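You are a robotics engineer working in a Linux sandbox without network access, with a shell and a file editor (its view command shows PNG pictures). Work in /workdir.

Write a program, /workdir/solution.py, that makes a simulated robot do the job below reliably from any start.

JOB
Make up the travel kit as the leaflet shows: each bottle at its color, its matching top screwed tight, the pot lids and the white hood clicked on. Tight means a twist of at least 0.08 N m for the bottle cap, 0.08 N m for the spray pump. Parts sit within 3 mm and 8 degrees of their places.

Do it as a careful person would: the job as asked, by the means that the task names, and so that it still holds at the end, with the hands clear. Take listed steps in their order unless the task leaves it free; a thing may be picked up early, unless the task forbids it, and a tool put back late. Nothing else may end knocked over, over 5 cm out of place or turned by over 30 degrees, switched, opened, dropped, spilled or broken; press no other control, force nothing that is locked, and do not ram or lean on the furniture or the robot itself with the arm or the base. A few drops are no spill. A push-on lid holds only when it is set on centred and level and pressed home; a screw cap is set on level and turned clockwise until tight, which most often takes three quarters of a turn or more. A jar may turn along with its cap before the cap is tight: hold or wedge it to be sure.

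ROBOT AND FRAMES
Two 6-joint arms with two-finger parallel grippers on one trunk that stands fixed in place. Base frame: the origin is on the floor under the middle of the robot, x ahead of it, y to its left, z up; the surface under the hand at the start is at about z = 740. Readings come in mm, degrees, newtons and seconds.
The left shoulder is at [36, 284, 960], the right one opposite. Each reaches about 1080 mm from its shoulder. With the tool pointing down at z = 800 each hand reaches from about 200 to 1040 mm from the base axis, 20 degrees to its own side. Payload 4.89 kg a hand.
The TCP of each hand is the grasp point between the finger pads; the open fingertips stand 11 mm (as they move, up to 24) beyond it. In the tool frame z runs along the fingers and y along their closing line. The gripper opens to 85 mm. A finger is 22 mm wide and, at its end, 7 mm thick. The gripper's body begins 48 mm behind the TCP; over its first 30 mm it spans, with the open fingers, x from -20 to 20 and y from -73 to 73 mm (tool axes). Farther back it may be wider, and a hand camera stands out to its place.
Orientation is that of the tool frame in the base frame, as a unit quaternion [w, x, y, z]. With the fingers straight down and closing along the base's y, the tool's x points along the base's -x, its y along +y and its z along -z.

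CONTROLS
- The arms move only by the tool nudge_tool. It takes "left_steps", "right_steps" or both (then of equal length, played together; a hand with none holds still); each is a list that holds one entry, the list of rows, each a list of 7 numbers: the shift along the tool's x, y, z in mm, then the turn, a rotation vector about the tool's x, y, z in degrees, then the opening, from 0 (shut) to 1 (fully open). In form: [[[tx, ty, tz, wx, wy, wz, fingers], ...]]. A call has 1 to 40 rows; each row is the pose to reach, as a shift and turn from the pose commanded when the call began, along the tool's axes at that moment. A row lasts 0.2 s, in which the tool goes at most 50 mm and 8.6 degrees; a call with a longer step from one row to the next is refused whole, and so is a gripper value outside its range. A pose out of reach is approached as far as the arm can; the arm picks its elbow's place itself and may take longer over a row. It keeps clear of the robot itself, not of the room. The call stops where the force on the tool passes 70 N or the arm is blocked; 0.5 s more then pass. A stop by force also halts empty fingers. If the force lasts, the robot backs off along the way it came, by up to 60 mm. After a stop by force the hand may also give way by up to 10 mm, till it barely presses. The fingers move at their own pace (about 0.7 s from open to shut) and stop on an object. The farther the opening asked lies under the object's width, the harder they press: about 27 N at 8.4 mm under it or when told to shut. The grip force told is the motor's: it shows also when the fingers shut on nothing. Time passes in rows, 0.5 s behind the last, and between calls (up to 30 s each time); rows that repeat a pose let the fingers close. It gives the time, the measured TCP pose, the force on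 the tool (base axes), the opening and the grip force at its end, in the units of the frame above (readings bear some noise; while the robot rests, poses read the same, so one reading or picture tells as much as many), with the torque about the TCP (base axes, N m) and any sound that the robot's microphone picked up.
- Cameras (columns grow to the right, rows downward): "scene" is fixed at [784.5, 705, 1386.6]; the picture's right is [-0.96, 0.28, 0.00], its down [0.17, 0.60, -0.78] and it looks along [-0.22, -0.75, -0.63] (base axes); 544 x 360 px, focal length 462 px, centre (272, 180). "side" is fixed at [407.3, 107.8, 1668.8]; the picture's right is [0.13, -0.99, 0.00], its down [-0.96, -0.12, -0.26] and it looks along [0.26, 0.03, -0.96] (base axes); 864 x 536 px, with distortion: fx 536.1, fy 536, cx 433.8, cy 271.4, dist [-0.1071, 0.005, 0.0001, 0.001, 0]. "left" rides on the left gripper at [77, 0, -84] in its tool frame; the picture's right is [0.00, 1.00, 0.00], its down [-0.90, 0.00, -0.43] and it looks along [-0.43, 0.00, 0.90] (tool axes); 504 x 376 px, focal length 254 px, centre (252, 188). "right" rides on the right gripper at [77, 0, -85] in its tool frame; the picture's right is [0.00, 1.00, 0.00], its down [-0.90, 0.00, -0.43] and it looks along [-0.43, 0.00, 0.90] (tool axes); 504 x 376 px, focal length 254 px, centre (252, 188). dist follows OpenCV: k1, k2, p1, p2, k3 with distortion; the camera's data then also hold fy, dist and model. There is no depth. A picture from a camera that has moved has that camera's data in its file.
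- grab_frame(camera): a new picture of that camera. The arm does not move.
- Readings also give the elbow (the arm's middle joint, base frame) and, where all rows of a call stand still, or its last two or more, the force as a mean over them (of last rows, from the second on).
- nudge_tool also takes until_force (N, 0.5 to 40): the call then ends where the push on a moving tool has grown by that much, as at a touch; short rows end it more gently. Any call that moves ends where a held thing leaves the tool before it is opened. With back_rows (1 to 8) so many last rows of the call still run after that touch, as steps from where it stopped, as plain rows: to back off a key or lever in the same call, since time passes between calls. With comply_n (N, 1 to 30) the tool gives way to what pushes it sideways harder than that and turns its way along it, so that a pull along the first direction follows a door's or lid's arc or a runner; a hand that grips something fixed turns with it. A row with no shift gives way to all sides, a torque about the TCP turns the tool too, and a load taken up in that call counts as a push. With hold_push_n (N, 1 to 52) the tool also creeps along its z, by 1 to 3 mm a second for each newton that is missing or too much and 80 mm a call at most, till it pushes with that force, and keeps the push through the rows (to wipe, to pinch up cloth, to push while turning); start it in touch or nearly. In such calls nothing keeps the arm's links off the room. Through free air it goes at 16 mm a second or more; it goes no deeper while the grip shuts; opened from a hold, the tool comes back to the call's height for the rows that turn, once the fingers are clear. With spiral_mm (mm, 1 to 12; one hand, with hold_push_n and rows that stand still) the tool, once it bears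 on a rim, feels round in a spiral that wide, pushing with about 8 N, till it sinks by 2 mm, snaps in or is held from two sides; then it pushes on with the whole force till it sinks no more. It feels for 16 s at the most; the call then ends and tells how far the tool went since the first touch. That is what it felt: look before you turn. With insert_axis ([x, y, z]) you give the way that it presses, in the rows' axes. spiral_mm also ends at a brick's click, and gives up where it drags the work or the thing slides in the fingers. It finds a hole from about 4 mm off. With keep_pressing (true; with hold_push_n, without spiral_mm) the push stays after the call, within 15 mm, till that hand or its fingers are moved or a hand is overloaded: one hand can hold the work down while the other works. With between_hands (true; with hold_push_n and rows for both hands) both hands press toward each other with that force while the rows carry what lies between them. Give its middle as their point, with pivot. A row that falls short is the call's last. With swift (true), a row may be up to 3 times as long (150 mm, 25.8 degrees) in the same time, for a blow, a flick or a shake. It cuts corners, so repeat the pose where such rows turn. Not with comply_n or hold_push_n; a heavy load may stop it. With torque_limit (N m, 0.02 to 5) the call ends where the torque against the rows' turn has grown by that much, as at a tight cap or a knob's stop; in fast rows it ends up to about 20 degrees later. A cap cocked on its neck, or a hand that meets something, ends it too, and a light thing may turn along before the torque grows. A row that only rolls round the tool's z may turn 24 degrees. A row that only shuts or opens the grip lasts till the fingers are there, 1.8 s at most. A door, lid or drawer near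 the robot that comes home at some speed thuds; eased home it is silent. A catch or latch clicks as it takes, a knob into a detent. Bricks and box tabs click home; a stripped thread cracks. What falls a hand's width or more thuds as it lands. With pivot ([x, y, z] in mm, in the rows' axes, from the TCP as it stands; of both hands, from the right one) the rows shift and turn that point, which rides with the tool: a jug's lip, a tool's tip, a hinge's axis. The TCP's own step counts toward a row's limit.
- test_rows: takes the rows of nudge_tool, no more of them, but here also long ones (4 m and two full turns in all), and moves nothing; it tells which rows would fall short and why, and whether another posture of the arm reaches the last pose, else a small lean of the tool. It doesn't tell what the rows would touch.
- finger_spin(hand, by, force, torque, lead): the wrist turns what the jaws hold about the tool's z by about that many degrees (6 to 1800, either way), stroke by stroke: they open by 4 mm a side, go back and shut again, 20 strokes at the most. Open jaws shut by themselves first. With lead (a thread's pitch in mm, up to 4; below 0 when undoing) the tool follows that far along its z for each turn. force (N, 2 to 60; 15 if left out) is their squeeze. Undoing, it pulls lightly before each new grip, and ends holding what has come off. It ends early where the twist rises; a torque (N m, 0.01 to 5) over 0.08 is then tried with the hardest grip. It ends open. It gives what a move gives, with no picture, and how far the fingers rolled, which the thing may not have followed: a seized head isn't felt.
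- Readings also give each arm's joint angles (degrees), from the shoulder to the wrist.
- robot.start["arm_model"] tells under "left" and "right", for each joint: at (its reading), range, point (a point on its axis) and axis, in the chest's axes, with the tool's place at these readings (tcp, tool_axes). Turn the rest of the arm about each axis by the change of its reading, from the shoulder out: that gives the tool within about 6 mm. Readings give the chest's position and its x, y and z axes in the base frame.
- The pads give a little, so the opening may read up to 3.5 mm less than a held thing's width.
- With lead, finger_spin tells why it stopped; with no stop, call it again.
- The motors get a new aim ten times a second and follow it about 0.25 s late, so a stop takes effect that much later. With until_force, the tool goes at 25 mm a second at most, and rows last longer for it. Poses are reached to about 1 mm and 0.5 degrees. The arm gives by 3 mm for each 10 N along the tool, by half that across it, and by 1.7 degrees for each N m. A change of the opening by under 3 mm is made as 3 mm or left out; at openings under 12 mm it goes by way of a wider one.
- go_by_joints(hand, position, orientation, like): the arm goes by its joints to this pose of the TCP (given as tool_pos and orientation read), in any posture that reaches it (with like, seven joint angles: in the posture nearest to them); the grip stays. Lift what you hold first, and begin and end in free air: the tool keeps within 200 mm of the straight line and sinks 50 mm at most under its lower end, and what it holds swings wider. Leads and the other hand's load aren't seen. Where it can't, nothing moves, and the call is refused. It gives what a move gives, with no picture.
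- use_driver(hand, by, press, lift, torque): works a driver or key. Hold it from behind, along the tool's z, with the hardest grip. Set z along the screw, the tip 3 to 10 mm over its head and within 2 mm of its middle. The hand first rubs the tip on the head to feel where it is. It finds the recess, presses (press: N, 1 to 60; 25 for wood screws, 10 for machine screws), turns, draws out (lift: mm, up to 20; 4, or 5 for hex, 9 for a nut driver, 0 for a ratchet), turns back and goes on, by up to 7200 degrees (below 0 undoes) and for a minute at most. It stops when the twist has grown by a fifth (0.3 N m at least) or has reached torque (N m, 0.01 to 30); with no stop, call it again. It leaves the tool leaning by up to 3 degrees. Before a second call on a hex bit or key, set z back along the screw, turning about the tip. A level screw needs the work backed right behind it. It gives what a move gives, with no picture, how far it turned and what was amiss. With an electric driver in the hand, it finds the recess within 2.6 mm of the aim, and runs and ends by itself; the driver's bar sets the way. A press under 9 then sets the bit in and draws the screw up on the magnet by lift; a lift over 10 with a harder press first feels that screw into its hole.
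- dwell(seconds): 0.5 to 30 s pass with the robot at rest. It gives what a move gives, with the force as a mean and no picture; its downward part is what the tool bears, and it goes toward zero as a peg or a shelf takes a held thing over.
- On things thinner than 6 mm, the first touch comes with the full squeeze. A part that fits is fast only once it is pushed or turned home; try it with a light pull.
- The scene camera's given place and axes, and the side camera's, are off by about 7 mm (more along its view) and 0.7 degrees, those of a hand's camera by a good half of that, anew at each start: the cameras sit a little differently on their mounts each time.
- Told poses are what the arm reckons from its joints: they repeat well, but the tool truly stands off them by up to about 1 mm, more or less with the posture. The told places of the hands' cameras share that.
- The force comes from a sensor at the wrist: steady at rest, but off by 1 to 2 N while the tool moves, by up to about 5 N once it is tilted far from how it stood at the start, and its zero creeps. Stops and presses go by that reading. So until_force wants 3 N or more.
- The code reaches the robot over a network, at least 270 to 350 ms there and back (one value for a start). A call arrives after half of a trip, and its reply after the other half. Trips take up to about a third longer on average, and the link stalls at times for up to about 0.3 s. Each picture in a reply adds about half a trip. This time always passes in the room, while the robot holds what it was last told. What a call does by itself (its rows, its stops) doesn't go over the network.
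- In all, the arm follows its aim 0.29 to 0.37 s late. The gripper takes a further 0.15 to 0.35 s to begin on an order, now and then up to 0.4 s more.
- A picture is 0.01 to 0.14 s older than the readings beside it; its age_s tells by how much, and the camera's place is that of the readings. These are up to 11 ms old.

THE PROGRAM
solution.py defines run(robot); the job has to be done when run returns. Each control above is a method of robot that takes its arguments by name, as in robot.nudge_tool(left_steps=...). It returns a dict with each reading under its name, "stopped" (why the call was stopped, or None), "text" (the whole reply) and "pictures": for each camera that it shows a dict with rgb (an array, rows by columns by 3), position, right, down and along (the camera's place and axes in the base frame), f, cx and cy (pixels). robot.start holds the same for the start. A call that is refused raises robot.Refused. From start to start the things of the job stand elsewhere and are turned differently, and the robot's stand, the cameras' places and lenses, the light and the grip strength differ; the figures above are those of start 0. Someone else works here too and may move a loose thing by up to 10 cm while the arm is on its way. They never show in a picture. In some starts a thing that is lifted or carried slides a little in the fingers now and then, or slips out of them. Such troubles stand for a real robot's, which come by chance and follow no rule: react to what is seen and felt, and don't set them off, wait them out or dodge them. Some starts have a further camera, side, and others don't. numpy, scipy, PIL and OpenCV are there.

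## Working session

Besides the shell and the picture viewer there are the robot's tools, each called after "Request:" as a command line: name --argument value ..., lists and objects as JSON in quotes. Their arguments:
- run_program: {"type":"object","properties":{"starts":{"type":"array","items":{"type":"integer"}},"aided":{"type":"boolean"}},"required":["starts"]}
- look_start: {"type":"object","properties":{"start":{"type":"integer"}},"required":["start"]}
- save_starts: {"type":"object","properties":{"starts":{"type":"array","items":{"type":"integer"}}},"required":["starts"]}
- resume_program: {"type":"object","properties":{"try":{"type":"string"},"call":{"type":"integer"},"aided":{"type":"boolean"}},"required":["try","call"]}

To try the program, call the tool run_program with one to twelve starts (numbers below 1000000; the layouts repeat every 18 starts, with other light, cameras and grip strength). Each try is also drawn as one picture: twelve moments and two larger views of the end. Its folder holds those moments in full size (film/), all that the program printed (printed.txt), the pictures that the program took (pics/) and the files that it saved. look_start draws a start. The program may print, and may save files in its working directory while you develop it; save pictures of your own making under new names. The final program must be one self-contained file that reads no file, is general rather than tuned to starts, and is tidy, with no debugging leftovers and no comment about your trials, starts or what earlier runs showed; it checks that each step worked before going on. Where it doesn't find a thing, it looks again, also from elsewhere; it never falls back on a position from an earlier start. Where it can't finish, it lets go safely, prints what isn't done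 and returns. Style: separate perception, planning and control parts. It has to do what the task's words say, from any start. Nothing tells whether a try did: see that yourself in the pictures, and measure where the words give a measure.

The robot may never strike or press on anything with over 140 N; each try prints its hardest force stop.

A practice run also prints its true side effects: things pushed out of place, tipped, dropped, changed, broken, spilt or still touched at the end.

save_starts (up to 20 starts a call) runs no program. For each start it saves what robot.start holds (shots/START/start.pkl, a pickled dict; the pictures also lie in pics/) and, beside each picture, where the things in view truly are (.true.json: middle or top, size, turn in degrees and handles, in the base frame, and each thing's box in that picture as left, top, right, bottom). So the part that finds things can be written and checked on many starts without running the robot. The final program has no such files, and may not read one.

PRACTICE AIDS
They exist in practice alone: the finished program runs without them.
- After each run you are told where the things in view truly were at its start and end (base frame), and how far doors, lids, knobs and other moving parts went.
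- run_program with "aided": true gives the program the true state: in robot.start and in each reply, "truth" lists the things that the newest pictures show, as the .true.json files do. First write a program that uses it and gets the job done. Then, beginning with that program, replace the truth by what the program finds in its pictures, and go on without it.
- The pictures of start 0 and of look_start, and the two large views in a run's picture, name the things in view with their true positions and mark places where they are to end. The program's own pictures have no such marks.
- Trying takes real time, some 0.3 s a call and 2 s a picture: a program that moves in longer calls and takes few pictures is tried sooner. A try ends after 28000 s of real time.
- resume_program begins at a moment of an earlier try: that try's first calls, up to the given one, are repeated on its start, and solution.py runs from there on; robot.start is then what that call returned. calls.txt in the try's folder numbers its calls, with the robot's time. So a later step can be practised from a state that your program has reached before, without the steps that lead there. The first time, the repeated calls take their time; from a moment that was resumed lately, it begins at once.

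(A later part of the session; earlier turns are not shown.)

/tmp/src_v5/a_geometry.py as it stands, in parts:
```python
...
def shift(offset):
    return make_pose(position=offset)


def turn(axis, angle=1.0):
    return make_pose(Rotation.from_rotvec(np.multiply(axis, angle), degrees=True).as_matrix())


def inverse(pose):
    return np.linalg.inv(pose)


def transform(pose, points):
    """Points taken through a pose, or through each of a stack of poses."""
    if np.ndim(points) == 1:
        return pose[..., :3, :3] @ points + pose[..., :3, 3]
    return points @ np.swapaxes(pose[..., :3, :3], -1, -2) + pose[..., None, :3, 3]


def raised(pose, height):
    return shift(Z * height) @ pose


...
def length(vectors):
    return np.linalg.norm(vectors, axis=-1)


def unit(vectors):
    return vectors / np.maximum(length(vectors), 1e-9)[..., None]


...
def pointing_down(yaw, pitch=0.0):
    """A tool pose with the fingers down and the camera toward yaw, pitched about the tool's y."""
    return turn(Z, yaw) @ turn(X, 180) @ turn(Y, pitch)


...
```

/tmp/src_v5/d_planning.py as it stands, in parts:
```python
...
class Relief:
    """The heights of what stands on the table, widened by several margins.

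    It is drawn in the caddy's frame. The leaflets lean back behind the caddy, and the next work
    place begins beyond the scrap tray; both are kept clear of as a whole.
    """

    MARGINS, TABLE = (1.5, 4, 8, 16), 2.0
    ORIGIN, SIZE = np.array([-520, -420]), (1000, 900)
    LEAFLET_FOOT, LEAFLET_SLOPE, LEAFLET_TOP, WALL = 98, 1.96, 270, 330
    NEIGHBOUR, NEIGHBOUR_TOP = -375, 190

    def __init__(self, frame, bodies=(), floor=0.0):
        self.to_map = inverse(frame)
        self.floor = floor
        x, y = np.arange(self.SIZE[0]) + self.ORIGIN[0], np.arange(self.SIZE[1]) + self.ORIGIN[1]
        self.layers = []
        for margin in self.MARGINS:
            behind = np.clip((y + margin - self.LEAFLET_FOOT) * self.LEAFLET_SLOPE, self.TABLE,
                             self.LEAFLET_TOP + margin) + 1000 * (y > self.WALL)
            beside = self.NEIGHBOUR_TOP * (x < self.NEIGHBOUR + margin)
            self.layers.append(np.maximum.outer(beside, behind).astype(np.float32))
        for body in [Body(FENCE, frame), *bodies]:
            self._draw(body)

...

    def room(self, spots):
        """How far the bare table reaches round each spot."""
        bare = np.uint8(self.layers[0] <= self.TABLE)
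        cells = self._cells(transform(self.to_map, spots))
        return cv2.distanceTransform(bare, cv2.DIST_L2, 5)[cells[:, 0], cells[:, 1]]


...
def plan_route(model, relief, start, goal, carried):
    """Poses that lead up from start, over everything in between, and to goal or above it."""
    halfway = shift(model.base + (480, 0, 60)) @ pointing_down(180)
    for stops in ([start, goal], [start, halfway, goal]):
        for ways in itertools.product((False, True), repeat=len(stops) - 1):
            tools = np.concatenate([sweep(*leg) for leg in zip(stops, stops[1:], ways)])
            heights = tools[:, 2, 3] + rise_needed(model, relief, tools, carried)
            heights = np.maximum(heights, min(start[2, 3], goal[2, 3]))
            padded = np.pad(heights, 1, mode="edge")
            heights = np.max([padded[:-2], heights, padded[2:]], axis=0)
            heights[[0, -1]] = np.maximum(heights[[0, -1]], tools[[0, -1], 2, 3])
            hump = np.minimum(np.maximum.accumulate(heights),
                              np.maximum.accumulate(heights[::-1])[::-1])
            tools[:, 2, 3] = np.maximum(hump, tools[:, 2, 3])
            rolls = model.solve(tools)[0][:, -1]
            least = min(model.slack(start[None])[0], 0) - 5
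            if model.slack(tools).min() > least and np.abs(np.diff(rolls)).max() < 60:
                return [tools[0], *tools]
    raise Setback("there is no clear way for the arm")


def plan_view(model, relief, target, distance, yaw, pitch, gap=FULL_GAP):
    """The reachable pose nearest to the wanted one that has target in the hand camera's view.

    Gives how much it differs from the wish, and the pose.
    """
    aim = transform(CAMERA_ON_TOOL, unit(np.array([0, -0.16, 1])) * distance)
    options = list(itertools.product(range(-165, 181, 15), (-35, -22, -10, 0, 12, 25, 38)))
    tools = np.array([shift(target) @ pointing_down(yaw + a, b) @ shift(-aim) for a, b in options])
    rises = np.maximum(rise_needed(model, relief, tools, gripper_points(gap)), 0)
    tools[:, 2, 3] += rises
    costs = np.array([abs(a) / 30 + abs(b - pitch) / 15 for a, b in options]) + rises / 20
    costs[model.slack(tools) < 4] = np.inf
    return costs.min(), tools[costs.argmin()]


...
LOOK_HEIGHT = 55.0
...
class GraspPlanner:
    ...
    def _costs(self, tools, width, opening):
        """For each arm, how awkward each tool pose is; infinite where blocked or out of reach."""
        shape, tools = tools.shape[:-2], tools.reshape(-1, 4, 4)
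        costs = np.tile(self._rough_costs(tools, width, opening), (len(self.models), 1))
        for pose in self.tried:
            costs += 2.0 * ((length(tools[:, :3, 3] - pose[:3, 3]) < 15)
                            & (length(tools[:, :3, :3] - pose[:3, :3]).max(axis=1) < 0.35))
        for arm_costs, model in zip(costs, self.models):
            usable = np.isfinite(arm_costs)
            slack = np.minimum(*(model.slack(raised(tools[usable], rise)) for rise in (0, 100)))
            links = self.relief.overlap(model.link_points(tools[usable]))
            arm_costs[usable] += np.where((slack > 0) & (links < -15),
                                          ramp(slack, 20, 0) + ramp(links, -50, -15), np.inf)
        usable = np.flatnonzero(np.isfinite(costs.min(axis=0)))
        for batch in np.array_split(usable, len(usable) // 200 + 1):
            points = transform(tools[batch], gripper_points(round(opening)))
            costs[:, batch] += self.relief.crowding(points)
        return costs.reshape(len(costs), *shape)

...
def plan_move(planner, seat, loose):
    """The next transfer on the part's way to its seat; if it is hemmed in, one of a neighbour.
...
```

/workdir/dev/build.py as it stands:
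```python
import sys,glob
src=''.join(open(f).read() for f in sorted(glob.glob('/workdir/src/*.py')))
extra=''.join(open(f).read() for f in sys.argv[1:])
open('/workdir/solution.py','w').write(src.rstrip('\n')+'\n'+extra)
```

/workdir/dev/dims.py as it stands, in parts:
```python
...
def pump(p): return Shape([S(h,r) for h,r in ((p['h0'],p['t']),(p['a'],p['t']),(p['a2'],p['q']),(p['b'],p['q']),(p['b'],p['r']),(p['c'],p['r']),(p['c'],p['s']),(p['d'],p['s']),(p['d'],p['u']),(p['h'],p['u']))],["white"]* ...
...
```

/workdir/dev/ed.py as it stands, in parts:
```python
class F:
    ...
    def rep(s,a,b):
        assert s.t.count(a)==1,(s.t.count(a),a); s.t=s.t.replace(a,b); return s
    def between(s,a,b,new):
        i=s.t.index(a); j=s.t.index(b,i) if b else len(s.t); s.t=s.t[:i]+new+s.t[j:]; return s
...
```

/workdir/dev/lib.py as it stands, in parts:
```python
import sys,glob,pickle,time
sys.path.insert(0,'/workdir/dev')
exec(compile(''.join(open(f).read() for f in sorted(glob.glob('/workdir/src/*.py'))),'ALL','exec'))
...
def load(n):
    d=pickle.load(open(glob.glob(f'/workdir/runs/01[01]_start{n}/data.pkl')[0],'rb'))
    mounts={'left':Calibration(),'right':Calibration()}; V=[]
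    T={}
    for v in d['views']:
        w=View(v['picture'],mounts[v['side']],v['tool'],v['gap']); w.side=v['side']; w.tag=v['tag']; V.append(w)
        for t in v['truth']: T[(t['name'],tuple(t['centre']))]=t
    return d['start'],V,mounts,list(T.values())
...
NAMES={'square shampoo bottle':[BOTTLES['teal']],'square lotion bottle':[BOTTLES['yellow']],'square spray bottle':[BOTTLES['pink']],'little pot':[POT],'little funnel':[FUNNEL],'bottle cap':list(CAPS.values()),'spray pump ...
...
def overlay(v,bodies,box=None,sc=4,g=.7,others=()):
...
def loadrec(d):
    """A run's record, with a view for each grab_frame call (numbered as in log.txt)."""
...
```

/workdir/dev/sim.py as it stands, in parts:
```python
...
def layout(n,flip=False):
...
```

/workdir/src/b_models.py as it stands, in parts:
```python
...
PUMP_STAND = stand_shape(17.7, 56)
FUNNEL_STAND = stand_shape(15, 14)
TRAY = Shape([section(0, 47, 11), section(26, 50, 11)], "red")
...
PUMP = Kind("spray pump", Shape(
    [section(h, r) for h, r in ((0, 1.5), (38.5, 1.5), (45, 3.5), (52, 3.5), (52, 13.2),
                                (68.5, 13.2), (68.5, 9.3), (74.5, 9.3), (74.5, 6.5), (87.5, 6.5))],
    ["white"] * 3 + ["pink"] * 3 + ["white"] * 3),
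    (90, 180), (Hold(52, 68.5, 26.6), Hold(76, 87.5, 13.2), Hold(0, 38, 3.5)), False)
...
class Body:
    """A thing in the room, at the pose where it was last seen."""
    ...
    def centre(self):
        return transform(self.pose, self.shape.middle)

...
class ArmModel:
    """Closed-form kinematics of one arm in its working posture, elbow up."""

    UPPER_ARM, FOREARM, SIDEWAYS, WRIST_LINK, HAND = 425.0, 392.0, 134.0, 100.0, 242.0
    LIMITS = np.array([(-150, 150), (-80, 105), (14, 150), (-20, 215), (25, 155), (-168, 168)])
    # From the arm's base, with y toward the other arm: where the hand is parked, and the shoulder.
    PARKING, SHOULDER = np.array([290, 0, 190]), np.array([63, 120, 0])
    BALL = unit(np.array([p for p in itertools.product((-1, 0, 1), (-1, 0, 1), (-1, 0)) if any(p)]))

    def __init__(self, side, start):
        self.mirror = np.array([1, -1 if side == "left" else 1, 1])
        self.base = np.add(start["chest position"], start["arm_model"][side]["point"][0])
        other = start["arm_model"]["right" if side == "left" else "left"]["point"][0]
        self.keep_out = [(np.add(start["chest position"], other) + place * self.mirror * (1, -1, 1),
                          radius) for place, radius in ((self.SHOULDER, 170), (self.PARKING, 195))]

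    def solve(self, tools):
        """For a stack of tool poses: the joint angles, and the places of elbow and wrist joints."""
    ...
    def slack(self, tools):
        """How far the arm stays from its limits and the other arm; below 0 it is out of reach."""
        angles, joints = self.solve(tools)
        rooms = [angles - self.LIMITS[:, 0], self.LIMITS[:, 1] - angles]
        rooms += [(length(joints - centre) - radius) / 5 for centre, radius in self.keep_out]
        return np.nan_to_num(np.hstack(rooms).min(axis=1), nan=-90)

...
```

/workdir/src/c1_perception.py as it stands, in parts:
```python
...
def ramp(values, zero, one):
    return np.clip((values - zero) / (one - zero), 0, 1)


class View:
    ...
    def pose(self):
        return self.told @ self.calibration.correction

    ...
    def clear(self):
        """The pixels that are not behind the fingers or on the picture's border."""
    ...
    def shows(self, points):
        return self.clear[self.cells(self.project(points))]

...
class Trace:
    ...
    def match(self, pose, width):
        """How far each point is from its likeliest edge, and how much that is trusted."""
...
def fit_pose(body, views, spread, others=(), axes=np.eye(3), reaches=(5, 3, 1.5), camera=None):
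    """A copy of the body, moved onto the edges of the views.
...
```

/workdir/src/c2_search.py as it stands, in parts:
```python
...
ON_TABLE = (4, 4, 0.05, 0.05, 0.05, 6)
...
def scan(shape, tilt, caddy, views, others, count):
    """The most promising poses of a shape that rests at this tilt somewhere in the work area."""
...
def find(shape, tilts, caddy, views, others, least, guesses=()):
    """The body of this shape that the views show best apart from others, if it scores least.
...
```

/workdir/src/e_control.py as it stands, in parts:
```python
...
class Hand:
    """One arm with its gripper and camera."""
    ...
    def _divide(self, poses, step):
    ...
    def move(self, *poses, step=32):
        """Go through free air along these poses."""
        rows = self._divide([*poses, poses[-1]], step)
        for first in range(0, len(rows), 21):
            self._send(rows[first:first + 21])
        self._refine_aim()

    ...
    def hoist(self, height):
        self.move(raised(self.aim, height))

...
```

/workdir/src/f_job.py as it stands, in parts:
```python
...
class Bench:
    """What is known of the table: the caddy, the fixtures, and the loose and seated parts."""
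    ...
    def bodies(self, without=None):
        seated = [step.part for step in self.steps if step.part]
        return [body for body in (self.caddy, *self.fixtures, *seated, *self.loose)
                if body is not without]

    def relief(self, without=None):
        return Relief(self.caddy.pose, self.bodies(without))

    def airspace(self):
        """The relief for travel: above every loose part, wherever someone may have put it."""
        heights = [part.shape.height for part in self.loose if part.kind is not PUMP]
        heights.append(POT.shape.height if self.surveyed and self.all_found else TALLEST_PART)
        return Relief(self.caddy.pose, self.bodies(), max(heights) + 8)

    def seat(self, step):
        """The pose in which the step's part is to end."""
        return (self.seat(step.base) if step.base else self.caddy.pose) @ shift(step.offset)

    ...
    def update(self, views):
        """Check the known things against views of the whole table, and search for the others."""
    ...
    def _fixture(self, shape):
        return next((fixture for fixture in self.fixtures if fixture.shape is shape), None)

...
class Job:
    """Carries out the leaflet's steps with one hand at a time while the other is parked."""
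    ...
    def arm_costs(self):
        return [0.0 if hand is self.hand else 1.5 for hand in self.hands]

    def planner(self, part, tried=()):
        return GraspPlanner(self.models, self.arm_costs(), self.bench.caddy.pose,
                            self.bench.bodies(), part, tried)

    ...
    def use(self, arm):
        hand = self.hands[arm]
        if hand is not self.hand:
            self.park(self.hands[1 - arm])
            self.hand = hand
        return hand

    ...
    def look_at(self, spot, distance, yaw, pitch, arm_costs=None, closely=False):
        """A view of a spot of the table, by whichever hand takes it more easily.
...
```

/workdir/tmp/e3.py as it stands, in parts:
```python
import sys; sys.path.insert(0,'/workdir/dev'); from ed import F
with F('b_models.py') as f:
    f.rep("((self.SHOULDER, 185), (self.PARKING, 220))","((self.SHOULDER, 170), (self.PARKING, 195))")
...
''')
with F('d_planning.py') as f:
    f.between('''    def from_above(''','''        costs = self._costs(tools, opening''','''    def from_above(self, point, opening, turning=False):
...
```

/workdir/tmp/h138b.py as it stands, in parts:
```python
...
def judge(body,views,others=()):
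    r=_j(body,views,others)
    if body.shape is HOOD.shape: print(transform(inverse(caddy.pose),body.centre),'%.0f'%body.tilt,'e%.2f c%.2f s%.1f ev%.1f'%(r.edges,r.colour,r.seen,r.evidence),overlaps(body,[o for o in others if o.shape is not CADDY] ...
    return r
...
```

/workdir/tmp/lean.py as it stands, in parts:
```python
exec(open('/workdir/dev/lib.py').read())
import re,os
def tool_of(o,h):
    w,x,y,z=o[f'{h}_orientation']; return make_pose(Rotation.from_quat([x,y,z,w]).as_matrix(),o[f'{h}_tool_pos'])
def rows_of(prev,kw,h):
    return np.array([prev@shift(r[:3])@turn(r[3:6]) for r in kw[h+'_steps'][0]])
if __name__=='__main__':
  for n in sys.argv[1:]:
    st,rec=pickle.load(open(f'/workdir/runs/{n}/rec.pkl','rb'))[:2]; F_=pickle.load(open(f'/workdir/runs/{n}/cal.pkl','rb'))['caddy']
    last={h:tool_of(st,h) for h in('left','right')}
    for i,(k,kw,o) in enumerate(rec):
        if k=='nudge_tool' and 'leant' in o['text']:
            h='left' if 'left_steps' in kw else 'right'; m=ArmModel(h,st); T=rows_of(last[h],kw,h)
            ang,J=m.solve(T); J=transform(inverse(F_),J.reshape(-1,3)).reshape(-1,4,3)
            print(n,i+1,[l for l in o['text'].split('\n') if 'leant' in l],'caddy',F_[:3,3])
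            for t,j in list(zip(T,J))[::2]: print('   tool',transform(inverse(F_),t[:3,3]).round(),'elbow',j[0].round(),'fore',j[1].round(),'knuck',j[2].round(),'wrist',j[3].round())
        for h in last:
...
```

```bash
cd /workdir; cat > tmp/lean2.py <<'E'
exec(open('/workdir/tmp/lean.py').read().split("if __name__")[0])
out={}
for d in sorted(glob.glob('/workdir/runs/03[0-2]*/cal.pkl')):
    n=d.split('/')[-2]
    if n=='030_start129': continue
    st,rec=pickle.load(open(f'/workdir/runs/{n}/rec.pkl','rb'))[:2]; F_=pickle.load(open(d,'rb'))['caddy']
    last={h:tool_of(st,h) for h in('left','right')}; R=[]
    for i,(k,kw,o) in enumerate(rec):
        if k=='nudge_tool':
            h='left' if 'left_steps' in kw else 'right'; m=ArmModel(h,st); T=rows_of(last[h],kw,h)
            ang,J=m.solve(T); J=transform(inverse(F_),J.reshape(-1,3)).reshape(-1,4,3)
            R.append((i+1,h,T,J,'leant' in o['text']))
        for h in last:
            if f'{h}_tool_pos' in o: last[h]=tool_of(o,h)
    out[n]=(F_,R,{k:st[k] for k in('chest position','arm_model')})
    my=np.array([np.nanmax(J[...,1],axis=0) for _,_,_,J,_ in R]); b=my[:,1].argmax(); late=my[[r[0]>60 for r in R]]
    print(n,'L%d'%(int(n.split('start')[1])%18),F_[:2,3].round(),'max y',my.max(0).round(),'call',R[b][0],R[b][1],R[b][4],'later',late.max(0).round())
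pickle.dump(out,open('/workdir/tmp/paths.pkl','wb'))
E
python3 tmp/lean2.py | sort -k2,2V
```

```text
030_start126 L0 [683.  -5.] max y [ 34. 245. 134. 189.] call 7 right False later [-402.  -33.    7.   98.]
032_start144 L0 [683.  -6.] max y [ 30. 238. 129. 197.] call 5 right False later [-404.  -71.  -45.   51.]
030_start127 L1 [719. -41.] max y [ 13. 239. 131. 189.] call 133 right False later [ 13. 239. 129. 185.]
032_start145 L1 [717. -42.] max y [ 13. 239. 129. 185.] call 57 right False later [-453. -104.  -65.   28.]
030_start128 L2 [683.  64.] max y [ 71. 256. 139. 186.] call 5 right True later [-385.  -39.   10.   98.]
032_start146 L2 [683.  65.] max y [ 71. 258. 141. 189.] call 5 right True later [-384.  -38.   10.   98.]
031_start129 L3 [ 648. -112.] max y [-12. 228. 124. 188.] call 57 right False later [-33. 129.   8.  52.]
032_start147 L3 [ 648. -112.] max y [-11. 228. 127. 190.] call 59 right False later [-12. 228. 124. 186.]
030_start130 L4 [577. -42.] max y [ 42. 242. 133. 189.] call 7 right False later [-380.  -76.  -22.   69.]
032_start148 L4 [578. -41.] max y [ 41. 241. 132. 188.] call 7 right False later [-314.   65.   97.  186.]
030_start131 L5 [577.  29.] max y [ 83. 257. 141. 189.] call 5 right True later [-347.  -47.  -18.   71.]
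032_start149 L5 [577.  29.] max y [ 84. 258. 141. 189.] call 5 right False later [-314.   56.   98.  185.]
030_start132 L6 [719. -41.] max y [ 13. 240. 131. 187.] call 86 right False later [ 13. 240. 131. 187.]
032_start150 L6 [719. -40.] max y [ 13. 239. 129. 185.] call 57 right False later [ 12. 237. 127. 183.]
030_start133 L7 [683. -76.] max y [  1. 234. 129. 190.] call 57 right False later [-34. 131.  12.  57.]
032_start151 L7 [683. -77.] max y [  1. 234. 127. 186.] call 57 right False later [-34. 132.  12.  57.]
031_start134 L8 [ 718. -111.] max y [-21. 236. 137. 201.] call 5 right False later [-23. 227. 124. 186.]
032_start152 L8 [ 718. -112.] max y [-23. 227. 125. 191.] call 59 right False later [-24. 226. 123. 185.]
031_start135 L9 [683.  -6.] max y [ 37. 250. 139. 194.] call 7 right False later [-376.  -22.    7.   98.]
032_start153 L9 [683.  -6.] max y [ 33. 241. 129. 182.] call 5 right False later [-378.  -24.  -19.   72.]
031_start136 L10 [613. -76.] max y [ 11. 230. 125. 184.] call 7 right False later [-38.  94. -23.  57.]
031_start137 L11 [ 683. -147.] max y [-37. 220. 121. 187.] call 57 right False later [-65. 113.   2.  73.]
031_start138 L12 [ 684. -147.] max y [-36. 221. 122. 187.] call 349 right False later [-36. 221. 122. 187.]
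031_start139 L13 [542.  -6.] max y [ 70. 247. 133. 187.] call 5 right False later [-349.  -51.  -39.   55.]
030_start122 L14 [577. -42.] max y [ 42. 241. 131. 187.] call 7 right False later [-385.  -89.  -35.   56.]
031_start140 L14 [577. -41.] max y [ 41. 239. 129. 187.] call 7 right False later [-387.  -89.  -35.   57.]
030_start123 L15 [ 648. -111.] max y [-11. 228. 152. 240.] call 207 right False later [-11. 228. 125. 186.]
031_start141 L15 [ 648. -111.] max y [-11. 229. 126. 187.] call 204 right False later [-11. 229. 126. 187.]
030_start124 L16 [578. -41.] max y [ 39. 237. 128. 186.] call 7 right False later [-366.  -35.   16.   89.]
032_start142 L16 [578. -41.] max y [ 40. 235. 125. 186.] call 7 right False later [-315.   64.   96.  185.]
031_start125 L17 [612. -77.] max y [ 12. 231. 126. 186.] call 7 right False later [-405.  -73.  -35.   54.]
032_start143 L17 [613. -77.] max y [ 13. 231. 126. 186.] call 5 right False later [-408.  -17.    3.   97.]
```

```bash
cd /workdir; python3 - <<'E'
import sys; sys.path.insert(0,'/workdir/dev')
from ed import F
with F('d_planning.py') as f:
    f.rep("98, 1.96, 270, 330","98, 1.96, 270, 272")
    f.rep('''The leaflets lean back behind the caddy, and the next work
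    place begins beyond the scrap tray; both are kept clear of as a whole.''','''Behind the caddy the leaflets lean back toward a wall, and the
    next work place begins beyond the scrap tray; these are kept clear of as a whole.''')
E
awk 'length>100' src/*.py
cat > tmp/p147.py <<'E'
exec(open('/workdir/dev/lib.py').read())
st,rec,V,caddy=loadrec('032_start147')
ks=[k for k in V if 43<k<=74]; vs=[V[k] for k in ks]
stand=Body(PUMP_STAND,caddy.pose@shift((198,51,0))); pump=Body(PUMP.shape,raised(stand.pose,4))
ims=[]
for k,v in zip(ks,vs):
    if v.shows(stand.centre[None]).all() or v.shows(pump.centre[None]).all():
        f=lambda r:'e%.2f c%.2f s%.1f'%(r.edges,r.colour,r.seen)
        print(k,v.side,f(judge(stand,[v],[caddy])),'|',f(judge(stand,[v],[caddy,pump])),'| pump',f(judge(pump,[v],[caddy])),'|',f(judge(pump,[v],[caddy,stand])))
        ims.append(overlay(v,[],(pump.centre,70,300),g=1))
cv2.imwrite('tmp/m.png',np.hstack(ims[:5]))
for w in(vs[:6],vs):
    print(f(judge(fit_pose(stand,w,ON_TABLE,[caddy]),w,[caddy])),[transform(inverse(caddy.pose),p[:3,3]).round() for p in scan(PUMP_STAND,0,caddy,w,[],5)])
    print(f(judge(fit_pose(pump,w,ON_TABLE,[caddy]),w,[caddy])))
E
python3 tmp/p147.py; for r in runs/03*; do grep -m1 -o "survey [0-9]*s [0-9]* [0-9]" $r/log.txt | cut -d' ' -f4 | tr '\n' ' '; done
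```

```text
45 left e0.48 c0.72 s1.0 | e0.56 c0.84 s0.9 | pump e0.67 c0.87 s0.7 | e0.71 c0.87 s0.6
47 left e0.47 c0.80 s1.0 | e0.60 c0.94 s0.8 | pump e0.56 c0.92 s0.7 | e0.69 c0.92 s0.5
58 right e0.51 c0.99 s0.5 | e0.51 c0.99 s0.5 | pump e0.00 c0.00 s0.0 | e0.00 c0.00 s0.0
60 right e0.52 c0.74 s1.0 | e0.55 c0.88 s0.9 | pump e0.61 c0.85 s0.6 | e0.60 c0.85 s0.6
e0.50 c0.87 s2.8 [array([197.,  51.,  -0.]), array([-247.,   93.,    0.]), array([206.,  54.,  -0.]), array([-241.,   87.,    0.]), array([-253., -171.,    0.])]
e0.62 c0.93 s1.4
e0.51 c0.88 s4.2 [array([197.,  51.,  -0.]), array([203.,  60.,  -0.]), array([206.,  54.,  -0.]), array([-337.,   99.,    0.]), array([236.,  21.,  -0.])]
e0.65 c0.91 s2.0
2 3 3 3 3 3 3 3 3 3 3 3 3 3 3 3 3 2 3 2 3 3 3 3 3 3 2 3 3 3 3 3 3 
```

View /workdir/tmp/m.png

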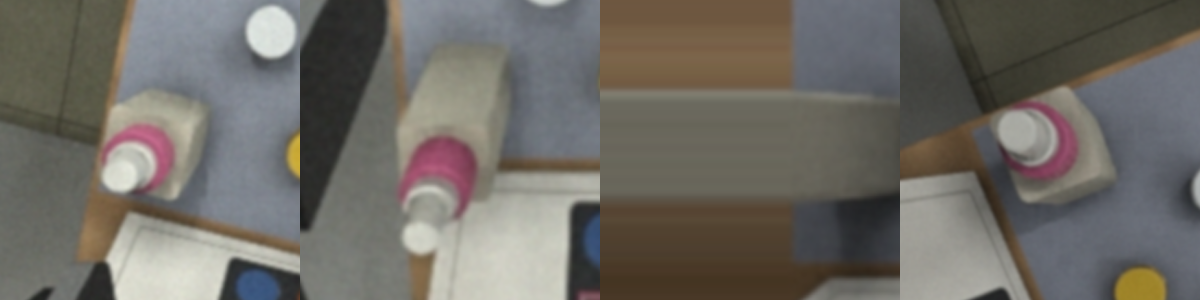

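```bash
cd /workdir; python3 - <<'E'
import sys; sys.path.insert(0,'/workdir/dev')
from ed import F
with F('f_job.py') as f:
    f.between('''        if kind is PUMP and self._fixture(PUMP_STAND):''','''        if part:
            part.kind = kind''','''        others = self.bodies(without=self.caddy)
        if kind is PUMP:
            stands = [fixture.pose for fixture in self.fixtures if fixture.shape is PUMP_STAND]
            stands += scan(kind.shape, 0, self.caddy, views, others, 2)
            guesses += [raised(pose, 4) for pose in stands]
        part = find(kind.shape, kind.tilts, self.caddy, views, others, least, guesses)
''')
E
cat > tmp/surv.py <<'E'
exec(open('/workdir/dev/lib.py').read())
import re
for d in sorted(glob.glob('/workdir/runs/03[0-2]*/cal.pkl'))[int(sys.argv[1])::2]:
    n=d.split('/')[-2]
    if n=='030_start129': continue
    st=rec=V=vs=None
    st,rec,V,caddy=loadrec(n)
    m=next(m for l in open(f'/workdir/runs/{n}/log.txt') if (m:=re.match(r'\[(\d+) \d+\] survey \d+s (\d+)',l)))
    vs=[V[k] for k in [i for i in V if i<=int(m[1])][-int(m[2]):]]
    b=Bench(); b.caddy=caddy; b.update(vs)
    T={(t['name'],tuple(t['centre'])):t for v in vs for t in v.truth if t['name'] in NAMES}; bad=[]
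    for (nm,c),t in T.items():
        p=min([p for p in b.loose if p.kind in NAMES[nm]],key=lambda p:length(p.centre-c),default=None)
        if p is None or length(p.centre-c)>4 or abs(p.tilt-t['tilt'])>10: bad.append(nm)
    pump=[p for p in b.loose if p.kind is PUMP]
    print(n,'fix',[{TRAY:'tray',PUMP_STAND:'ps',FUNNEL_STAND:'fs'}[f.shape] for f in b.fixtures],'pump t',[round(p.tilt) for p in pump],'min %.2f'%min(judge(p,vs,b.bodies(p)).score for p in b.loose),bad,flush=True)
E
export OMP_NUM_THREADS=1; (python3 tmp/surv.py 0 > tmp/s0.txt 2>&1 & python3 tmp/surv.py 1 > tmp/s1.txt 2>&1; wait); sort tmp/s0.txt tmp/s1.txt
```

```text
030_start122 fix ['tray', 'ps'] pump t [90] min 0.63 []
030_start123 fix ['tray', 'ps', 'fs'] pump t [90] min 0.56 []
030_start124 fix ['tray', 'ps', 'fs'] pump t [90] min 0.68 []
030_start126 fix ['tray', 'ps', 'fs'] pump t [90] min 0.63 []
030_start127 fix ['tray', 'ps', 'fs'] pump t [90] min 0.64 []
030_start128 fix ['tray', 'ps', 'fs'] pump t [90] min 0.60 []
030_start130 fix ['tray', 'ps', 'fs'] pump t [90] min 0.56 []
030_start131 fix ['tray', 'ps', 'fs'] pump t [0] min 0.55 []
030_start132 fix ['tray', 'ps', 'fs'] pump t [0] min 0.62 []
030_start133 fix ['tray', 'ps', 'fs'] pump t [0] min 0.55 []
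031_start125 fix ['tray', 'ps', 'fs'] pump t [90] min 0.61 []
031_start129 fix ['tray', 'ps', 'fs'] pump t [0] min 0.64 []
031_start134 fix ['tray', 'ps', 'fs'] pump t [90] min 0.60 []
031_start135 fix ['tray', 'ps', 'fs'] pump t [90] min 0.59 []
031_start136 fix ['tray', 'ps', 'fs'] pump t [90] min 0.65 []
031_start137 fix ['tray', 'ps', 'fs'] pump t [0] min 0.54 []
031_start138 fix ['tray', 'ps'] pump t [90] min 0.60 []
031_start139 fix ['tray', 'ps', 'fs'] pump t [90] min 0.64 []
031_start140 fix ['tray', 'ps'] pump t [90] min 0.58 []
031_start141 fix ['tray', 'ps', 'fs'] pump t [90] min 0.60 []
032_start142 fix ['tray', 'ps', 'fs'] pump t [90] min 0.67 []
032_start143 fix ['tray', 'ps', 'fs'] pump t [90] min 0.64 []
032_start144 fix ['tray', 'ps', 'fs'] pump t [90] min 0.59 []
032_start145 fix ['tray', 'ps', 'fs'] pump t [90] min 0.56 []
032_start146 fix ['tray', 'ps', 'fs'] pump t [90] min 0.55 ['square shampoo bottle', 'square spray bottle']
032_start147 fix ['tray', 'fs'] pump t [0] min 0.58 []
032_start148 fix ['tray', 'ps', 'fs'] pump t [90] min 0.57 []
032_start149 fix ['tray', 'ps', 'fs'] pump t [0] min 0.62 []
032_start150 fix ['tray', 'ps', 'fs'] pump t [0] min 0.60 []
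032_start151 fix ['tray', 'ps', 'fs'] pump t [0] min 0.55 []
032_start152 fix ['tray', 'ps', 'fs'] pump t [90] min 0.56 []
032_start153 fix ['tray', 'ps', 'fs'] pump t [90] min 0.59 ['square spray bottle']
```

```bash
cd /workdir; export OMP_NUM_THREADS=1; (python3 dev/sim.py all > tmp/s0.txt 2>&1 & timeout 500 python3 dev/sim.py 7 120 > tmp/s1.txt 2>&1; wait); cut -c1-200 tmp/s0.txt; cat tmp/s1.txt
```

```text
0 1.3(0,36,0) | 1.3(0,36,0) | 1.3(0,36,0) | 1.8(0,2,0) | 2.1(2,2,0) | 7.8(-4,60,55) | 1.6(0,4,0) | 3.1(0,12,0) | 3.1(0,12,0) | 3.3(0,2,0) | 3.3(0,2,0) | 3.7(0,32,0) 2s
1 2.1(-2,40,15) | 1.3(0,36,0) | 1.3(0,36,0) | 1.8(0,2,0) | 2.1(2,2,0) | 7.3(-2,56,40) | 1.6(0,4,0) | 3.1(0,12,0) | 3.1(0,12,0) | 3.3(0,2,0) | 3.3(0,2,0) | 3.7(0,32,0) 2s
2 1.3 | 1.3 | 1.3 | 1.8 | 2.3 | 6.3 | 1.6 | 3.1 | 3.1 | 3.3 | 3.3 | 3.7 2s
3 0.9 | 1.3 | 1.3 | 1.8 | 2.3 | 2.8 | 1.6 | 3.1 | 3.1 | 3.3 | 3.3 | 3.7 2s
4 1.3 | 1.3 | 1.3 | 1.8 | 2.1 | st90/4:5.1 6.8 | 1.6 | 3.1 | 3.1 | 3.3 | 3.3 | 3.7 2s
5 1.3 | 1.3 | 1.3 | 1.8 | 2.1 | 2.7 | 3.1 | 3.1 | 3.1 | 3.3 | 3.3 | 3.7 2s
6 3.4 | 1.3 | 1.3 | 1.8 | 2.1 | 2.7 | 1.6 | 3.1 | 3.1 | 3.3 | 3.3 | 3.7 1s
7 1.3 | 1.8 | 1.3 | 1.8 | 2.1 | 2.7 | 1.6 | 3.1 | 3.1 | 3.3 | 3.3 | 3.7 1s
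8 1.1 | 1.3 | 1.5 | 3.4 | 2.1 | 6.8 | 1.9 | 3.1 | 3.1 | 3.3 | 3.3 | 3.7 1s
9 0.8 | 1.3 | 1.3 | 1.8 | 2.1 | 7.8 | 1.9 | 3.1 | 3.1 | 3.3 | 3.3 | 3.7 1s
10 0.8 | 1.3 | 1.3 | 1.8 | 2.9 | st90/4:4.4 6.8 | 1.9 | 3.1 | 3.1 | 3.3 | 3.3 | 3.7 2s
11 1.7 | 1.3 | 1.3 | 1.8 | 2.1 | 2.7 | 3.1 | 3.1 | 3.1 | 3.3 | 3.3 | 3.7 2s
12 1.1 | 1.3 | 1.3 | 1.8 | 2.1 | st90/4:5.2 7.1 | 2.2 | 3.1 | 3.1 | 3.3 | 3.3 | 3.7 2s
13 0.8 | 1.3 | 1.3 | 1.8 | 2.7 | st90/27:2.4 6.8 | 1.6 | 3.1 | 3.1 | 3.3 | 3.3 | 3.7 2s
14 1.0 | 1.3 | 1.3 | 1.8 | 2.1 | 6.9 | 1.6 | 3.1 | 3.1 | 3.3 | 3.3 | 3.7 1s
15 0.8 | 1.3 | 1.3 | 1.8 | 2.5 | st90/4:4.8 6.7 | 1.6 | 3.1 | 3.1 | 3.3 | 3.3 | 3.7 2s
16 1.3 | 1.3 | 1.3 | 1.8 | 2.1 | st90/27:3.5 6.8 | 2.2 | 3.1 | 3.1 | 3.3 | 3.3 | 3.7 2s
17 0.8 | 1.3 | 1.3 | 5.3 | 2.5 | 7.2 | 1.9 | 3.1 | 3.1 | 3.3 | 3.3 | 3.7 2s
L11 spray pump at [209.  93.  44.] tilt 180 az -11: FAIL 2s
L3 spray pump at [178.  82.  44.] tilt 180 az 73: FAIL 2s
{'spray pump': 2} 2 of 120
```

```bash
cd /workdir; cat > tmp/routes.py <<'E'
src=open('/workdir/dev/sim.py').read().split("if __name__")[0]; exec(src)
class Fake:
    class Refused(Exception): pass
    def __init__(s,st): s.start=st
STAT=collections.Counter(); MAXY=[0]
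def mv(s,*poses,step=32):
    T=np.array(s._divide([*poses,poses[-1]],step)); J=s.model.solve(T)[1]
    y=np.nanmax(transform(inverse(FR[0]),J.reshape(-1,3))[:,1]); MAXY[0]=max(MAXY[0],y); STAT['rows']+=len(T)
    s.aim=s.pose=poses[-1].copy(); s.gap=s.opening
Hand.move=mv; Hand.look=lambda s:None; Hand.feel=lambda s,g,f,st:mv(s,g)
_sw=sweep
def sweep(a,b,w):
    STAT['sweeps']+=1; return _sw(a,b,w)
FR=[None]
for n in range(18):
    b,models=layout(n); st=pickle.load(open(f'/workdir/shots/{n}/start.pkl','rb')); j=Job(Fake(st)); j.bench=b; FR[0]=b.caddy.pose; MAXY[0]=0; STAT.clear()
    y0=[transform(inverse(FR[0]),h.model.solve(h.pose[None])[1][0])[:,1].max() for h in j.hands]
    def tr(tag,f,*a,**k):
        try:
            r=f(*a,**k)
            if r==[]: print(n,tag,'unreachable',a[:4])
        except Setback as e: print(n,tag,e,a[:4] if f==j.look_at else '')
    for arm in(1,0):
        only=[0 if o==arm else np.inf for o in range(2)]
        for l in j.CALIBRATION_LOOKS: tr('cal',j.look_at,*l,only)
        for l in j.CLOSE_LOOKS: tr('close',j.look_at,*l,only,True)
    for k in range(4):
        for l in j.SURVEY_LOOKS: tr('surv',j.look_at,*l)
        for sp,d,y,p in j.SECOND_LOOKS: tr('second',j.look_at,sp,d,y-45*k,p)
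    b.surveyed=b.all_found=True
    for step in b.steps:
        part=min((p for p in b.loose if p.kind is step.kind),key=lambda p:length(p.centre-b.seat(step)[:3,3]))
        for _ in range(4):
            plan=plan_move(j.planner(part),raised(b.seat(step),step.slack),b.loose); h=j.use(plan.arm)
            tr('reach '+part.kind.name,h.travel,b.airspace(),raised(plan.source@plan.grasp,LOOK_HEIGHT),plan.opening); h.move(plan.source@plan.grasp)
            b.loose.remove(plan.part); h.gap=h.opening=plan.width
            tr('carry '+part.kind.name,h.travel,b.airspace(),raised(plan.target@plan.grasp,LOOK_HEIGHT+15),load=transform(inverse(plan.grasp),plan.part.shape.coarse_skin)); h.move(plan.target@plan.grasp); h.hoist(55)
            plan.part.pose=plan.target
            if plan.to_seat: step.part=part; part.pose=b.seat(step); break
            b.loose.append(plan.part)
    for l in j.FINAL_LOOKS+j.SURVEY_LOOKS: tr('final',j.look_at,*l)
    print(n,'start y',np.round(y0),'max y %.0f'%MAXY[0],dict(STAT),flush=True)
E
OMP_NUM_THREADS=1 python3 tmp/routes.py; python3 - <<'E'
exec(open('/workdir/tmp/lean.py').read().split("if __name__")[0])
P=pickle.load(open('/workdir/tmp/paths.pkl','rb'))
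print(sorted(round(next(r for r in R if r[1]=='right')[3][0,:,1].max()) for F_,R,_ in P.values()))
E
```

```text
0 start y [-260.   94.] max y 174 {'sweeps': 107, 'rows': 1653}
1 start y [-275.  115.] max y 166 {'sweeps': 105, 'rows': 1665}
2 start y [-293.  119.] max y 187 {'sweeps': 107, 'rows': 1637}
3 start y [-227.  182.] max y 209 {'sweeps': 106, 'rows': 1626}
4 start y [-248.  122.] max y 186 {'sweeps': 109, 'rows': 1767}
5 cal there is no clear way for the arm ((0, 15), 230, 0, 25)
5 cal there is no clear way for the arm ((0, 15), 220, 0, -22)
5 cal there is no clear way for the arm ((0, 15), 220, 90, 12)
5 cal there is no clear way for the arm ((-120, -10), 250, 0, 8)
5 cal there is no clear way for the arm ((0, 15), 220, -90, 12)
5 cal there is no clear way for the arm ((120, -10), 250, 0, 8)
5 close there is no clear way for the arm ((0, -10), 135, 0, 0)
5 close there is no clear way for the arm ((-15, 0), 135, 90, 0)
5 cal there is no clear way for the arm ((0, 15), 230, 0, 25)
5 cal there is no clear way for the arm ((0, 15), 220, 0, -22)
5 cal there is no clear way for the arm ((0, 15), 220, 90, 12)
5 cal there is no clear way for the arm ((-120, -10), 250, 0, 8)
5 cal there is no clear way for the arm ((0, 15), 220, -90, 12)
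5 cal there is no clear way for the arm ((120, -10), 250, 0, 8)
5 close there is no clear way for the arm ((0, -10), 135, 0, 0)
5 close there is no clear way for the arm ((-15, 0), 135, 90, 0)
5 surv there is no clear way for the arm ((140, 0), 270, 0, 12)
5 surv there is no clear way for the arm ((130, -130), 270, 0, 12)
5 surv there is no clear way for the arm ((-40, -130), 270, 0, 12)
5 surv there is no clear way for the arm ((-230, -130), 270, 0, 12)
5 surv there is no clear way for the arm ((-220, 0), 270, 0, 12)
5 surv there is no clear way for the arm ((-40, 10), 260, 0, 25)
5 second there is no clear way for the arm ((140, 20), 230, 70, 12)
5 second there is no clear way for the arm ((130, -150), 230, -70, 0)
5 second there is no clear way for the arm ((0, 30), 230, 70, 12)
5 second there is no clear way for the arm ((-80, -150), 230, 70, 0)
5 second there is no clear way for the arm ((-290, -120), 250, -70, 12)
5 second there is no clear way for the arm ((-200, 30), 230, 70, 12)
5 surv there is no clear way for the arm ((140, 0), 270, 0, 12)
5 surv there is no clear way for the arm ((130, -130), 270, 0, 12)
5 surv there is no clear way for the arm ((-40, -130), 270, 0, 12)
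5 surv there is no clear way for the arm ((-230, -130), 270, 0, 12)
5 surv there is no clear way for the arm ((-220, 0), 270, 0, 12)
5 surv there is no clear way for the arm ((-40, 10), 260, 0, 25)
5 second there is no clear way for the arm ((140, 20), 230, 25, 12)
5 second there is no clear way for the arm ((130, -150), 230, -115, 0)
5 second there is no clear way for the arm ((0, 30), 230, 25, 12)
5 second there is no clear way for the arm ((-80, -150), 230, 25, 0)
5 second there is no clear way for the arm ((-290, -120), 250, -115, 12)
5 second there is no clear way for the arm ((-200, 30), 230, 25, 12)
5 surv there is no clear way for the arm ((140, 0), 270, 0, 12)
5 surv there is no clear way for the arm ((130, -130), 270, 0, 12)
5 surv there is no clear way for the arm ((-40, -130), 270, 0, 12)
5 surv there is no clear way for the arm ((-230, -130), 270, 0, 12)
5 surv there is no clear way for the arm ((-220, 0), 270, 0, 12)
5 surv there is no clear way for the arm ((-40, 10), 260, 0, 25)
5 second there is no clear way for the arm ((140, 20), 230, -20, 12)
5 second there is no clear way for the arm ((130, -150), 230, -160, 0)
5 second there is no clear way for the arm ((0, 30), 230, -20, 12)
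5 second there is no clear way for the arm ((-80, -150), 230, -20, 0)
5 second there is no clear way for the arm ((-290, -120), 250, -160, 12)
5 second there is no clear way for the arm ((-200, 30), 230, -20, 12)
5 surv there is no clear way for the arm ((140, 0), 270, 0, 12)
5 surv there is no clear way for the arm ((130, -130), 270, 0, 12)
5 surv there is no clear way for the arm ((-40, -130), 270, 0, 12)
5 surv there is no clear way for the arm ((-230, -130), 270, 0, 12)
5 surv there is no clear way for the arm ((-220, 0), 270, 0, 12)
5 surv there is no clear way for the arm ((-40, 10), 260, 0, 25)
5 second there is no clear way for the arm ((140, 20), 230, -65, 12)
5 second there is no clear way for the arm ((130, -150), 230, -205, 0)
5 second there is no clear way for the arm ((0, 30), 230, -65, 12)
5 second there is no clear way for the arm ((-80, -150), 230, -65, 0)
5 second there is no clear way for the arm ((-290, -120), 250, -205, 12)
5 second there is no clear way for the arm ((-200, 30), 230, -65, 12)
[13, 19, 54, 55, 61, 73, 82, 99, 100, 111, 113, 114, 121, 124, 125, 128, 130, 130, 132, 140, 153, 156, 160, 174, 178, 179, 181, 182, 191, 223, 225, 240]Traceback (most recent call last):
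  File "/workdir/tmp/routes.py", line 34, in <module>
    plan=plan_move(j.planner(part),raised(b.seat(step),step.slack),b.loose); h=j.use(plan.arm)
                                                                               ~~~~~^^^^^^^^^^
  File "ALL", line 1746, in use
  File "ALL", line 1741, in park
  File "ALL", line 1453, in travel
  File "ALL", line 1097, in plan_route
Setback: there is no clear way for the arm
```

```bash
cd /workdir; python3 - <<'E'
import sys; sys.path.insert(0,'/workdir/dev')
from ed import F
with F('d_planning.py') as f:
    f.rep("LEAFLET_FOOT, LEAFLET_SLOPE, LEAFLET_TOP, WALL = 98, 1.96, 270, 272","LEAFLET_FOOT, LEAFLET_SLOPE, LEAFLET_TOP = 98, 1.96, 270\n    WALL, WALL_MARGIN = 315, 105")
    f.rep("self.LEAFLET_TOP + margin) + 1000 * (y > self.WALL)","self.LEAFLET_TOP + margin)")
    f.rep('''    def room(self, spots):''','''    def wall_room(self, model, tools):
        """How much nearer to the wall the arm's joints may come, at each tool pose."""
        joints = np.nan_to_num(transform(self.to_map, model.solve(tools)[1]))
        return self.WALL - self.WALL_MARGIN - joints[..., 1].max(axis=1)

    def room(self, spots):''')
    f.between('    halfway = shift(model.base','        for ways in','''    least_slack = min(model.slack(start[None])[0], 0) - 5
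    least_room = min(relief.wall_room(model, start[None])[0] - 1, -10)
    detours = [shift(model.base + spot) @ pointing_down(180) for spot in model.DETOURS]
    for stops in ([start, goal], *([start, detour, goal] for detour in detours)):
''')
    f.rep('''            least = min(model.slack(start[None])[0], 0) - 5
            if model.slack(tools).min() > least and np.abs(np.diff(rolls)).max() < 60:
''','''            if (model.slack(tools).min() > least_slack and np.abs(np.diff(rolls)).max() < 60
                    and relief.wall_room(model, tools).min() > least_room):
''')
    f.rep("costs[model.slack(tools) < 4] = np.inf","costs[(model.slack(tools) < 4) | (relief.wall_room(model, tools) < 0)] = np.inf")
    f.rep('''            arm_costs[usable] += np.where((slack > 0) & (links < -15),
                                          ramp(slack, 20, 0) + ramp(links, -50, -15), np.inf)
''','''            free = (slack > 0) & (links < -15) & (self.relief.wall_room(model, tools[usable]) > 0)
            arm_costs[usable] += np.where(free, ramp(slack, 20, 0) + ramp(links, -50, -15), np.inf)
''')
with F('b_models.py') as f:
    f.rep('''    BALL = unit(''','''    DETOURS = np.array([(480, 0, 60), (340, 0, 150)])
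    BALL = unit(''')
E
awk 'length>100' src/*.py; sed -n '/^def plan_route/,/^def plan_view/p' src/d_planning.py; OMP_NUM_THREADS=1 python3 tmp/routes.py 2>&1 | head -60
```

```text
def plan_route(model, relief, start, goal, carried):
    """Poses that lead up from start, over everything in between, and to goal or above it."""
    least_slack = min(model.slack(start[None])[0], 0) - 5
    least_room = min(relief.wall_room(model, start[None])[0] - 1, -10)
    detours = [shift(model.base + spot) @ pointing_down(180) for spot in model.DETOURS]
    for stops in ([start, goal], *([start, detour, goal] for detour in detours)):
        for ways in itertools.product((False, True), repeat=len(stops) - 1):
            tools = np.concatenate([sweep(*leg) for leg in zip(stops, stops[1:], ways)])
            heights = tools[:, 2, 3] + rise_needed(model, relief, tools, carried)
            heights = np.maximum(heights, min(start[2, 3], goal[2, 3]))
            padded = np.pad(heights, 1, mode="edge")
            heights = np.max([padded[:-2], heights, padded[2:]], axis=0)
            heights[[0, -1]] = np.maximum(heights[[0, -1]], tools[[0, -1], 2, 3])
            hump = np.minimum(np.maximum.accumulate(heights),
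                              np.maximum.accumulate(heights[::-1])[::-1])
            tools[:, 2, 3] = np.maximum(hump, tools[:, 2, 3])
            rolls = model.solve(tools)[0][:, -1]
            if (model.slack(tools).min() > least_slack and np.abs(np.diff(rolls)).max() < 60
                    and relief.wall_room(model, tools).min() > least_room):
                return [tools[0], *tools]
    raise Setback("there is no clear way for the arm")


def plan_view(model, relief, target, distance, yaw, pitch, gap=FULL_GAP):
0 start y [-260.   94.] max y 174 {'sweeps': 107, 'rows': 1653}
1 start y [-275.  115.] max y 166 {'sweeps': 105, 'rows': 1665}
2 start y [-293.  119.] max y 187 {'sweeps': 107, 'rows': 1637}
3 start y [-227.  182.] max y 209 {'sweeps': 106, 'rows': 1626}
4 start y [-248.  122.] max y 186 {'sweeps': 109, 'rows': 1767}
5 start y [-228.  247.] max y 247 {'sweeps': 105, 'rows': 1611}
6 start y [-347.  141.] max y 166 {'sweeps': 105, 'rows': 1582}
7 start y [-264.  227.] max y 227 {'sweeps': 105, 'rows': 1664}
8 start y [-354.    7.] max y 209 {'sweeps': 107, 'rows': 1696}
9 start y [-230.  137.] max y 174 {'sweeps': 105, 'rows': 1706}
10 start y [-208.  171.] max y 171 {'sweeps': 115, 'rows': 1850}
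11 start y [-288.  157.] max y 201 {'sweeps': 107, 'rows': 1697}
12 start y [-271.   50.] max y 207 {'sweeps': 111, 'rows': 1782}
13 start y [-165.  226.] max y 226 {'sweeps': 108, 'rows': 1711}
14 start y [-215.  126.] max y 186 {'sweeps': 105, 'rows': 1653}
15 start y [-273.  146.] max y 209 {'sweeps': 108, 'rows': 1742}
16 start y [-159.  130.] max y 186 {'sweeps': 109, 'rows': 1703}
17 start y [-156.  182.] max y 182 {'sweeps': 105, 'rows': 1643}
```

```bash
cd /workdir; cat > tmp/routes2.py <<'E'
exec(open('/workdir/tmp/routes.py').read().split("for n in range(18):")[0])
S=[pickle.load(open(f'/workdir/shots/{n}/start.pkl','rb')) for n in range(18)]
for h in('left','right'):
    P=np.array([s[h+'_tool_pos'] for s in S]); print(h,P.min(0),P.max(0),{tuple(np.round(s[h+'_orientation'],1)) for s in S})
rng=np.random.default_rng(0); bad=0; N=0; worst=0
for n in range(18):
    b,models=layout(n); true=b.caddy.pose.copy(); b.loose=[]; b.fixtures=[]
    for k in range(25):
        st=dict(S[n])
        for h in('left','right'):
            P=np.array([s[h+'_tool_pos'] for s in S]); st[h+'_tool_pos']=rng.uniform(P.min(0)-20,P.max(0)+20)
        b.caddy.pose=shift((*rng.uniform(-20,20,2),0))@true@turn(Z,rng.uniform(-3,3))
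        j=Job(Fake(st)); j.bench=b; FR[0]=true; MAXY[0]=0
        y0=transform(inverse(true),j.hands[1].model.solve(j.hands[1].pose[None])[1][0])[:,1].max()
        if y0>255: continue
        N+=1
        try:
            for arm in(1,0):
                only=[0 if o==arm else np.inf for o in range(2)]
                for l in j.CALIBRATION_LOOKS: 
                    if not j.look_at(*l,only): print(n,'unreach',arm,l)
        except Setback as e: bad+=1; print(n,arm,l,st['left_tool_pos'].round(),st['right_tool_pos'].round(),'y0 %.0f'%y0)
        if MAXY[0]>max(y0+2,225): print(n,'deep %.0f from %.0f'%(MAXY[0],y0))
print(bad,N)
E
OMP_NUM_THREADS=1 python3 tmp/routes2.py 2>&1 | tail -50
```

```text
left [507.3 102.  985.9] [ 708.3  397.6 1089.5] {(np.float64(0.0), np.float64(0.0), np.float64(1.0), np.float64(0.0))}
right [ 509.3 -439.   986.8] [ 687.  -153.9 1078.8] {(np.float64(0.0), np.float64(0.0), np.float64(1.0), np.float64(0.0))}
3 deep 226 from 152
3 deep 228 from 43
7 deep 226 from 53
7 deep 239 from 180
10 deep 228 from 91
10 deep 235 from 79
11 deep 230 from 75
11 deep 236 from 82
11 deep 232 from 112
12 deep 234 from 55
17 deep 234 from 107
0 381
```

```bash
cd /workdir; grep -h -E "nudge_tool \[|finger_spin \[" runs/02[6-9]*/log.txt runs/03*/log.txt | grep -v "030_start129" | sed -E "s/^\[[0-9 ]+\] +//; s/-?[0-9]+(\.[0-9]+)?/N/g" | sort | uniq -c | sort -rn | cut -c1-220; python3 dev/build.py dev/hook.py
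```

```text
    147 finger_spin ['fingers rolled: N', 'strokes: N', 'stopped: the twist at the wrist rose to the torque asked for']
    143 nudge_tool ['heard: snap']
     84 nudge_tool ['the left tool went since the first touch: [N, N, N]', 'stopped in row N (left hand): it sank and bears again, or is held from two sides; the commanded pose is now th']
     56 nudge_tool ['the right tool went since the first touch: [N, N, N]', 'stopped in row N (right hand): it sank and bears again, or is held from two sides; the commanded pose is now t']
     39 nudge_tool ['the left tool went since the first touch: [N, N, N]']
     36 nudge_tool ['the right tool went since the first touch: [N, N, N]']
      7 nudge_tool ['stopped in row N (right hand): the held thing left the tool; the commanded pose is now the measured one']
      6 nudge_tool ['stopped in row N (left hand): the held thing left the tool; the commanded pose is now the measured one']
      5 nudge_tool ['the right forearm leant on something, up to N N']
      1 nudge_tool ['the right forearm leant on something, up to N N', 'stopped in row N (right hand): the arm was blocked; the commanded pose is now the measured one']
```

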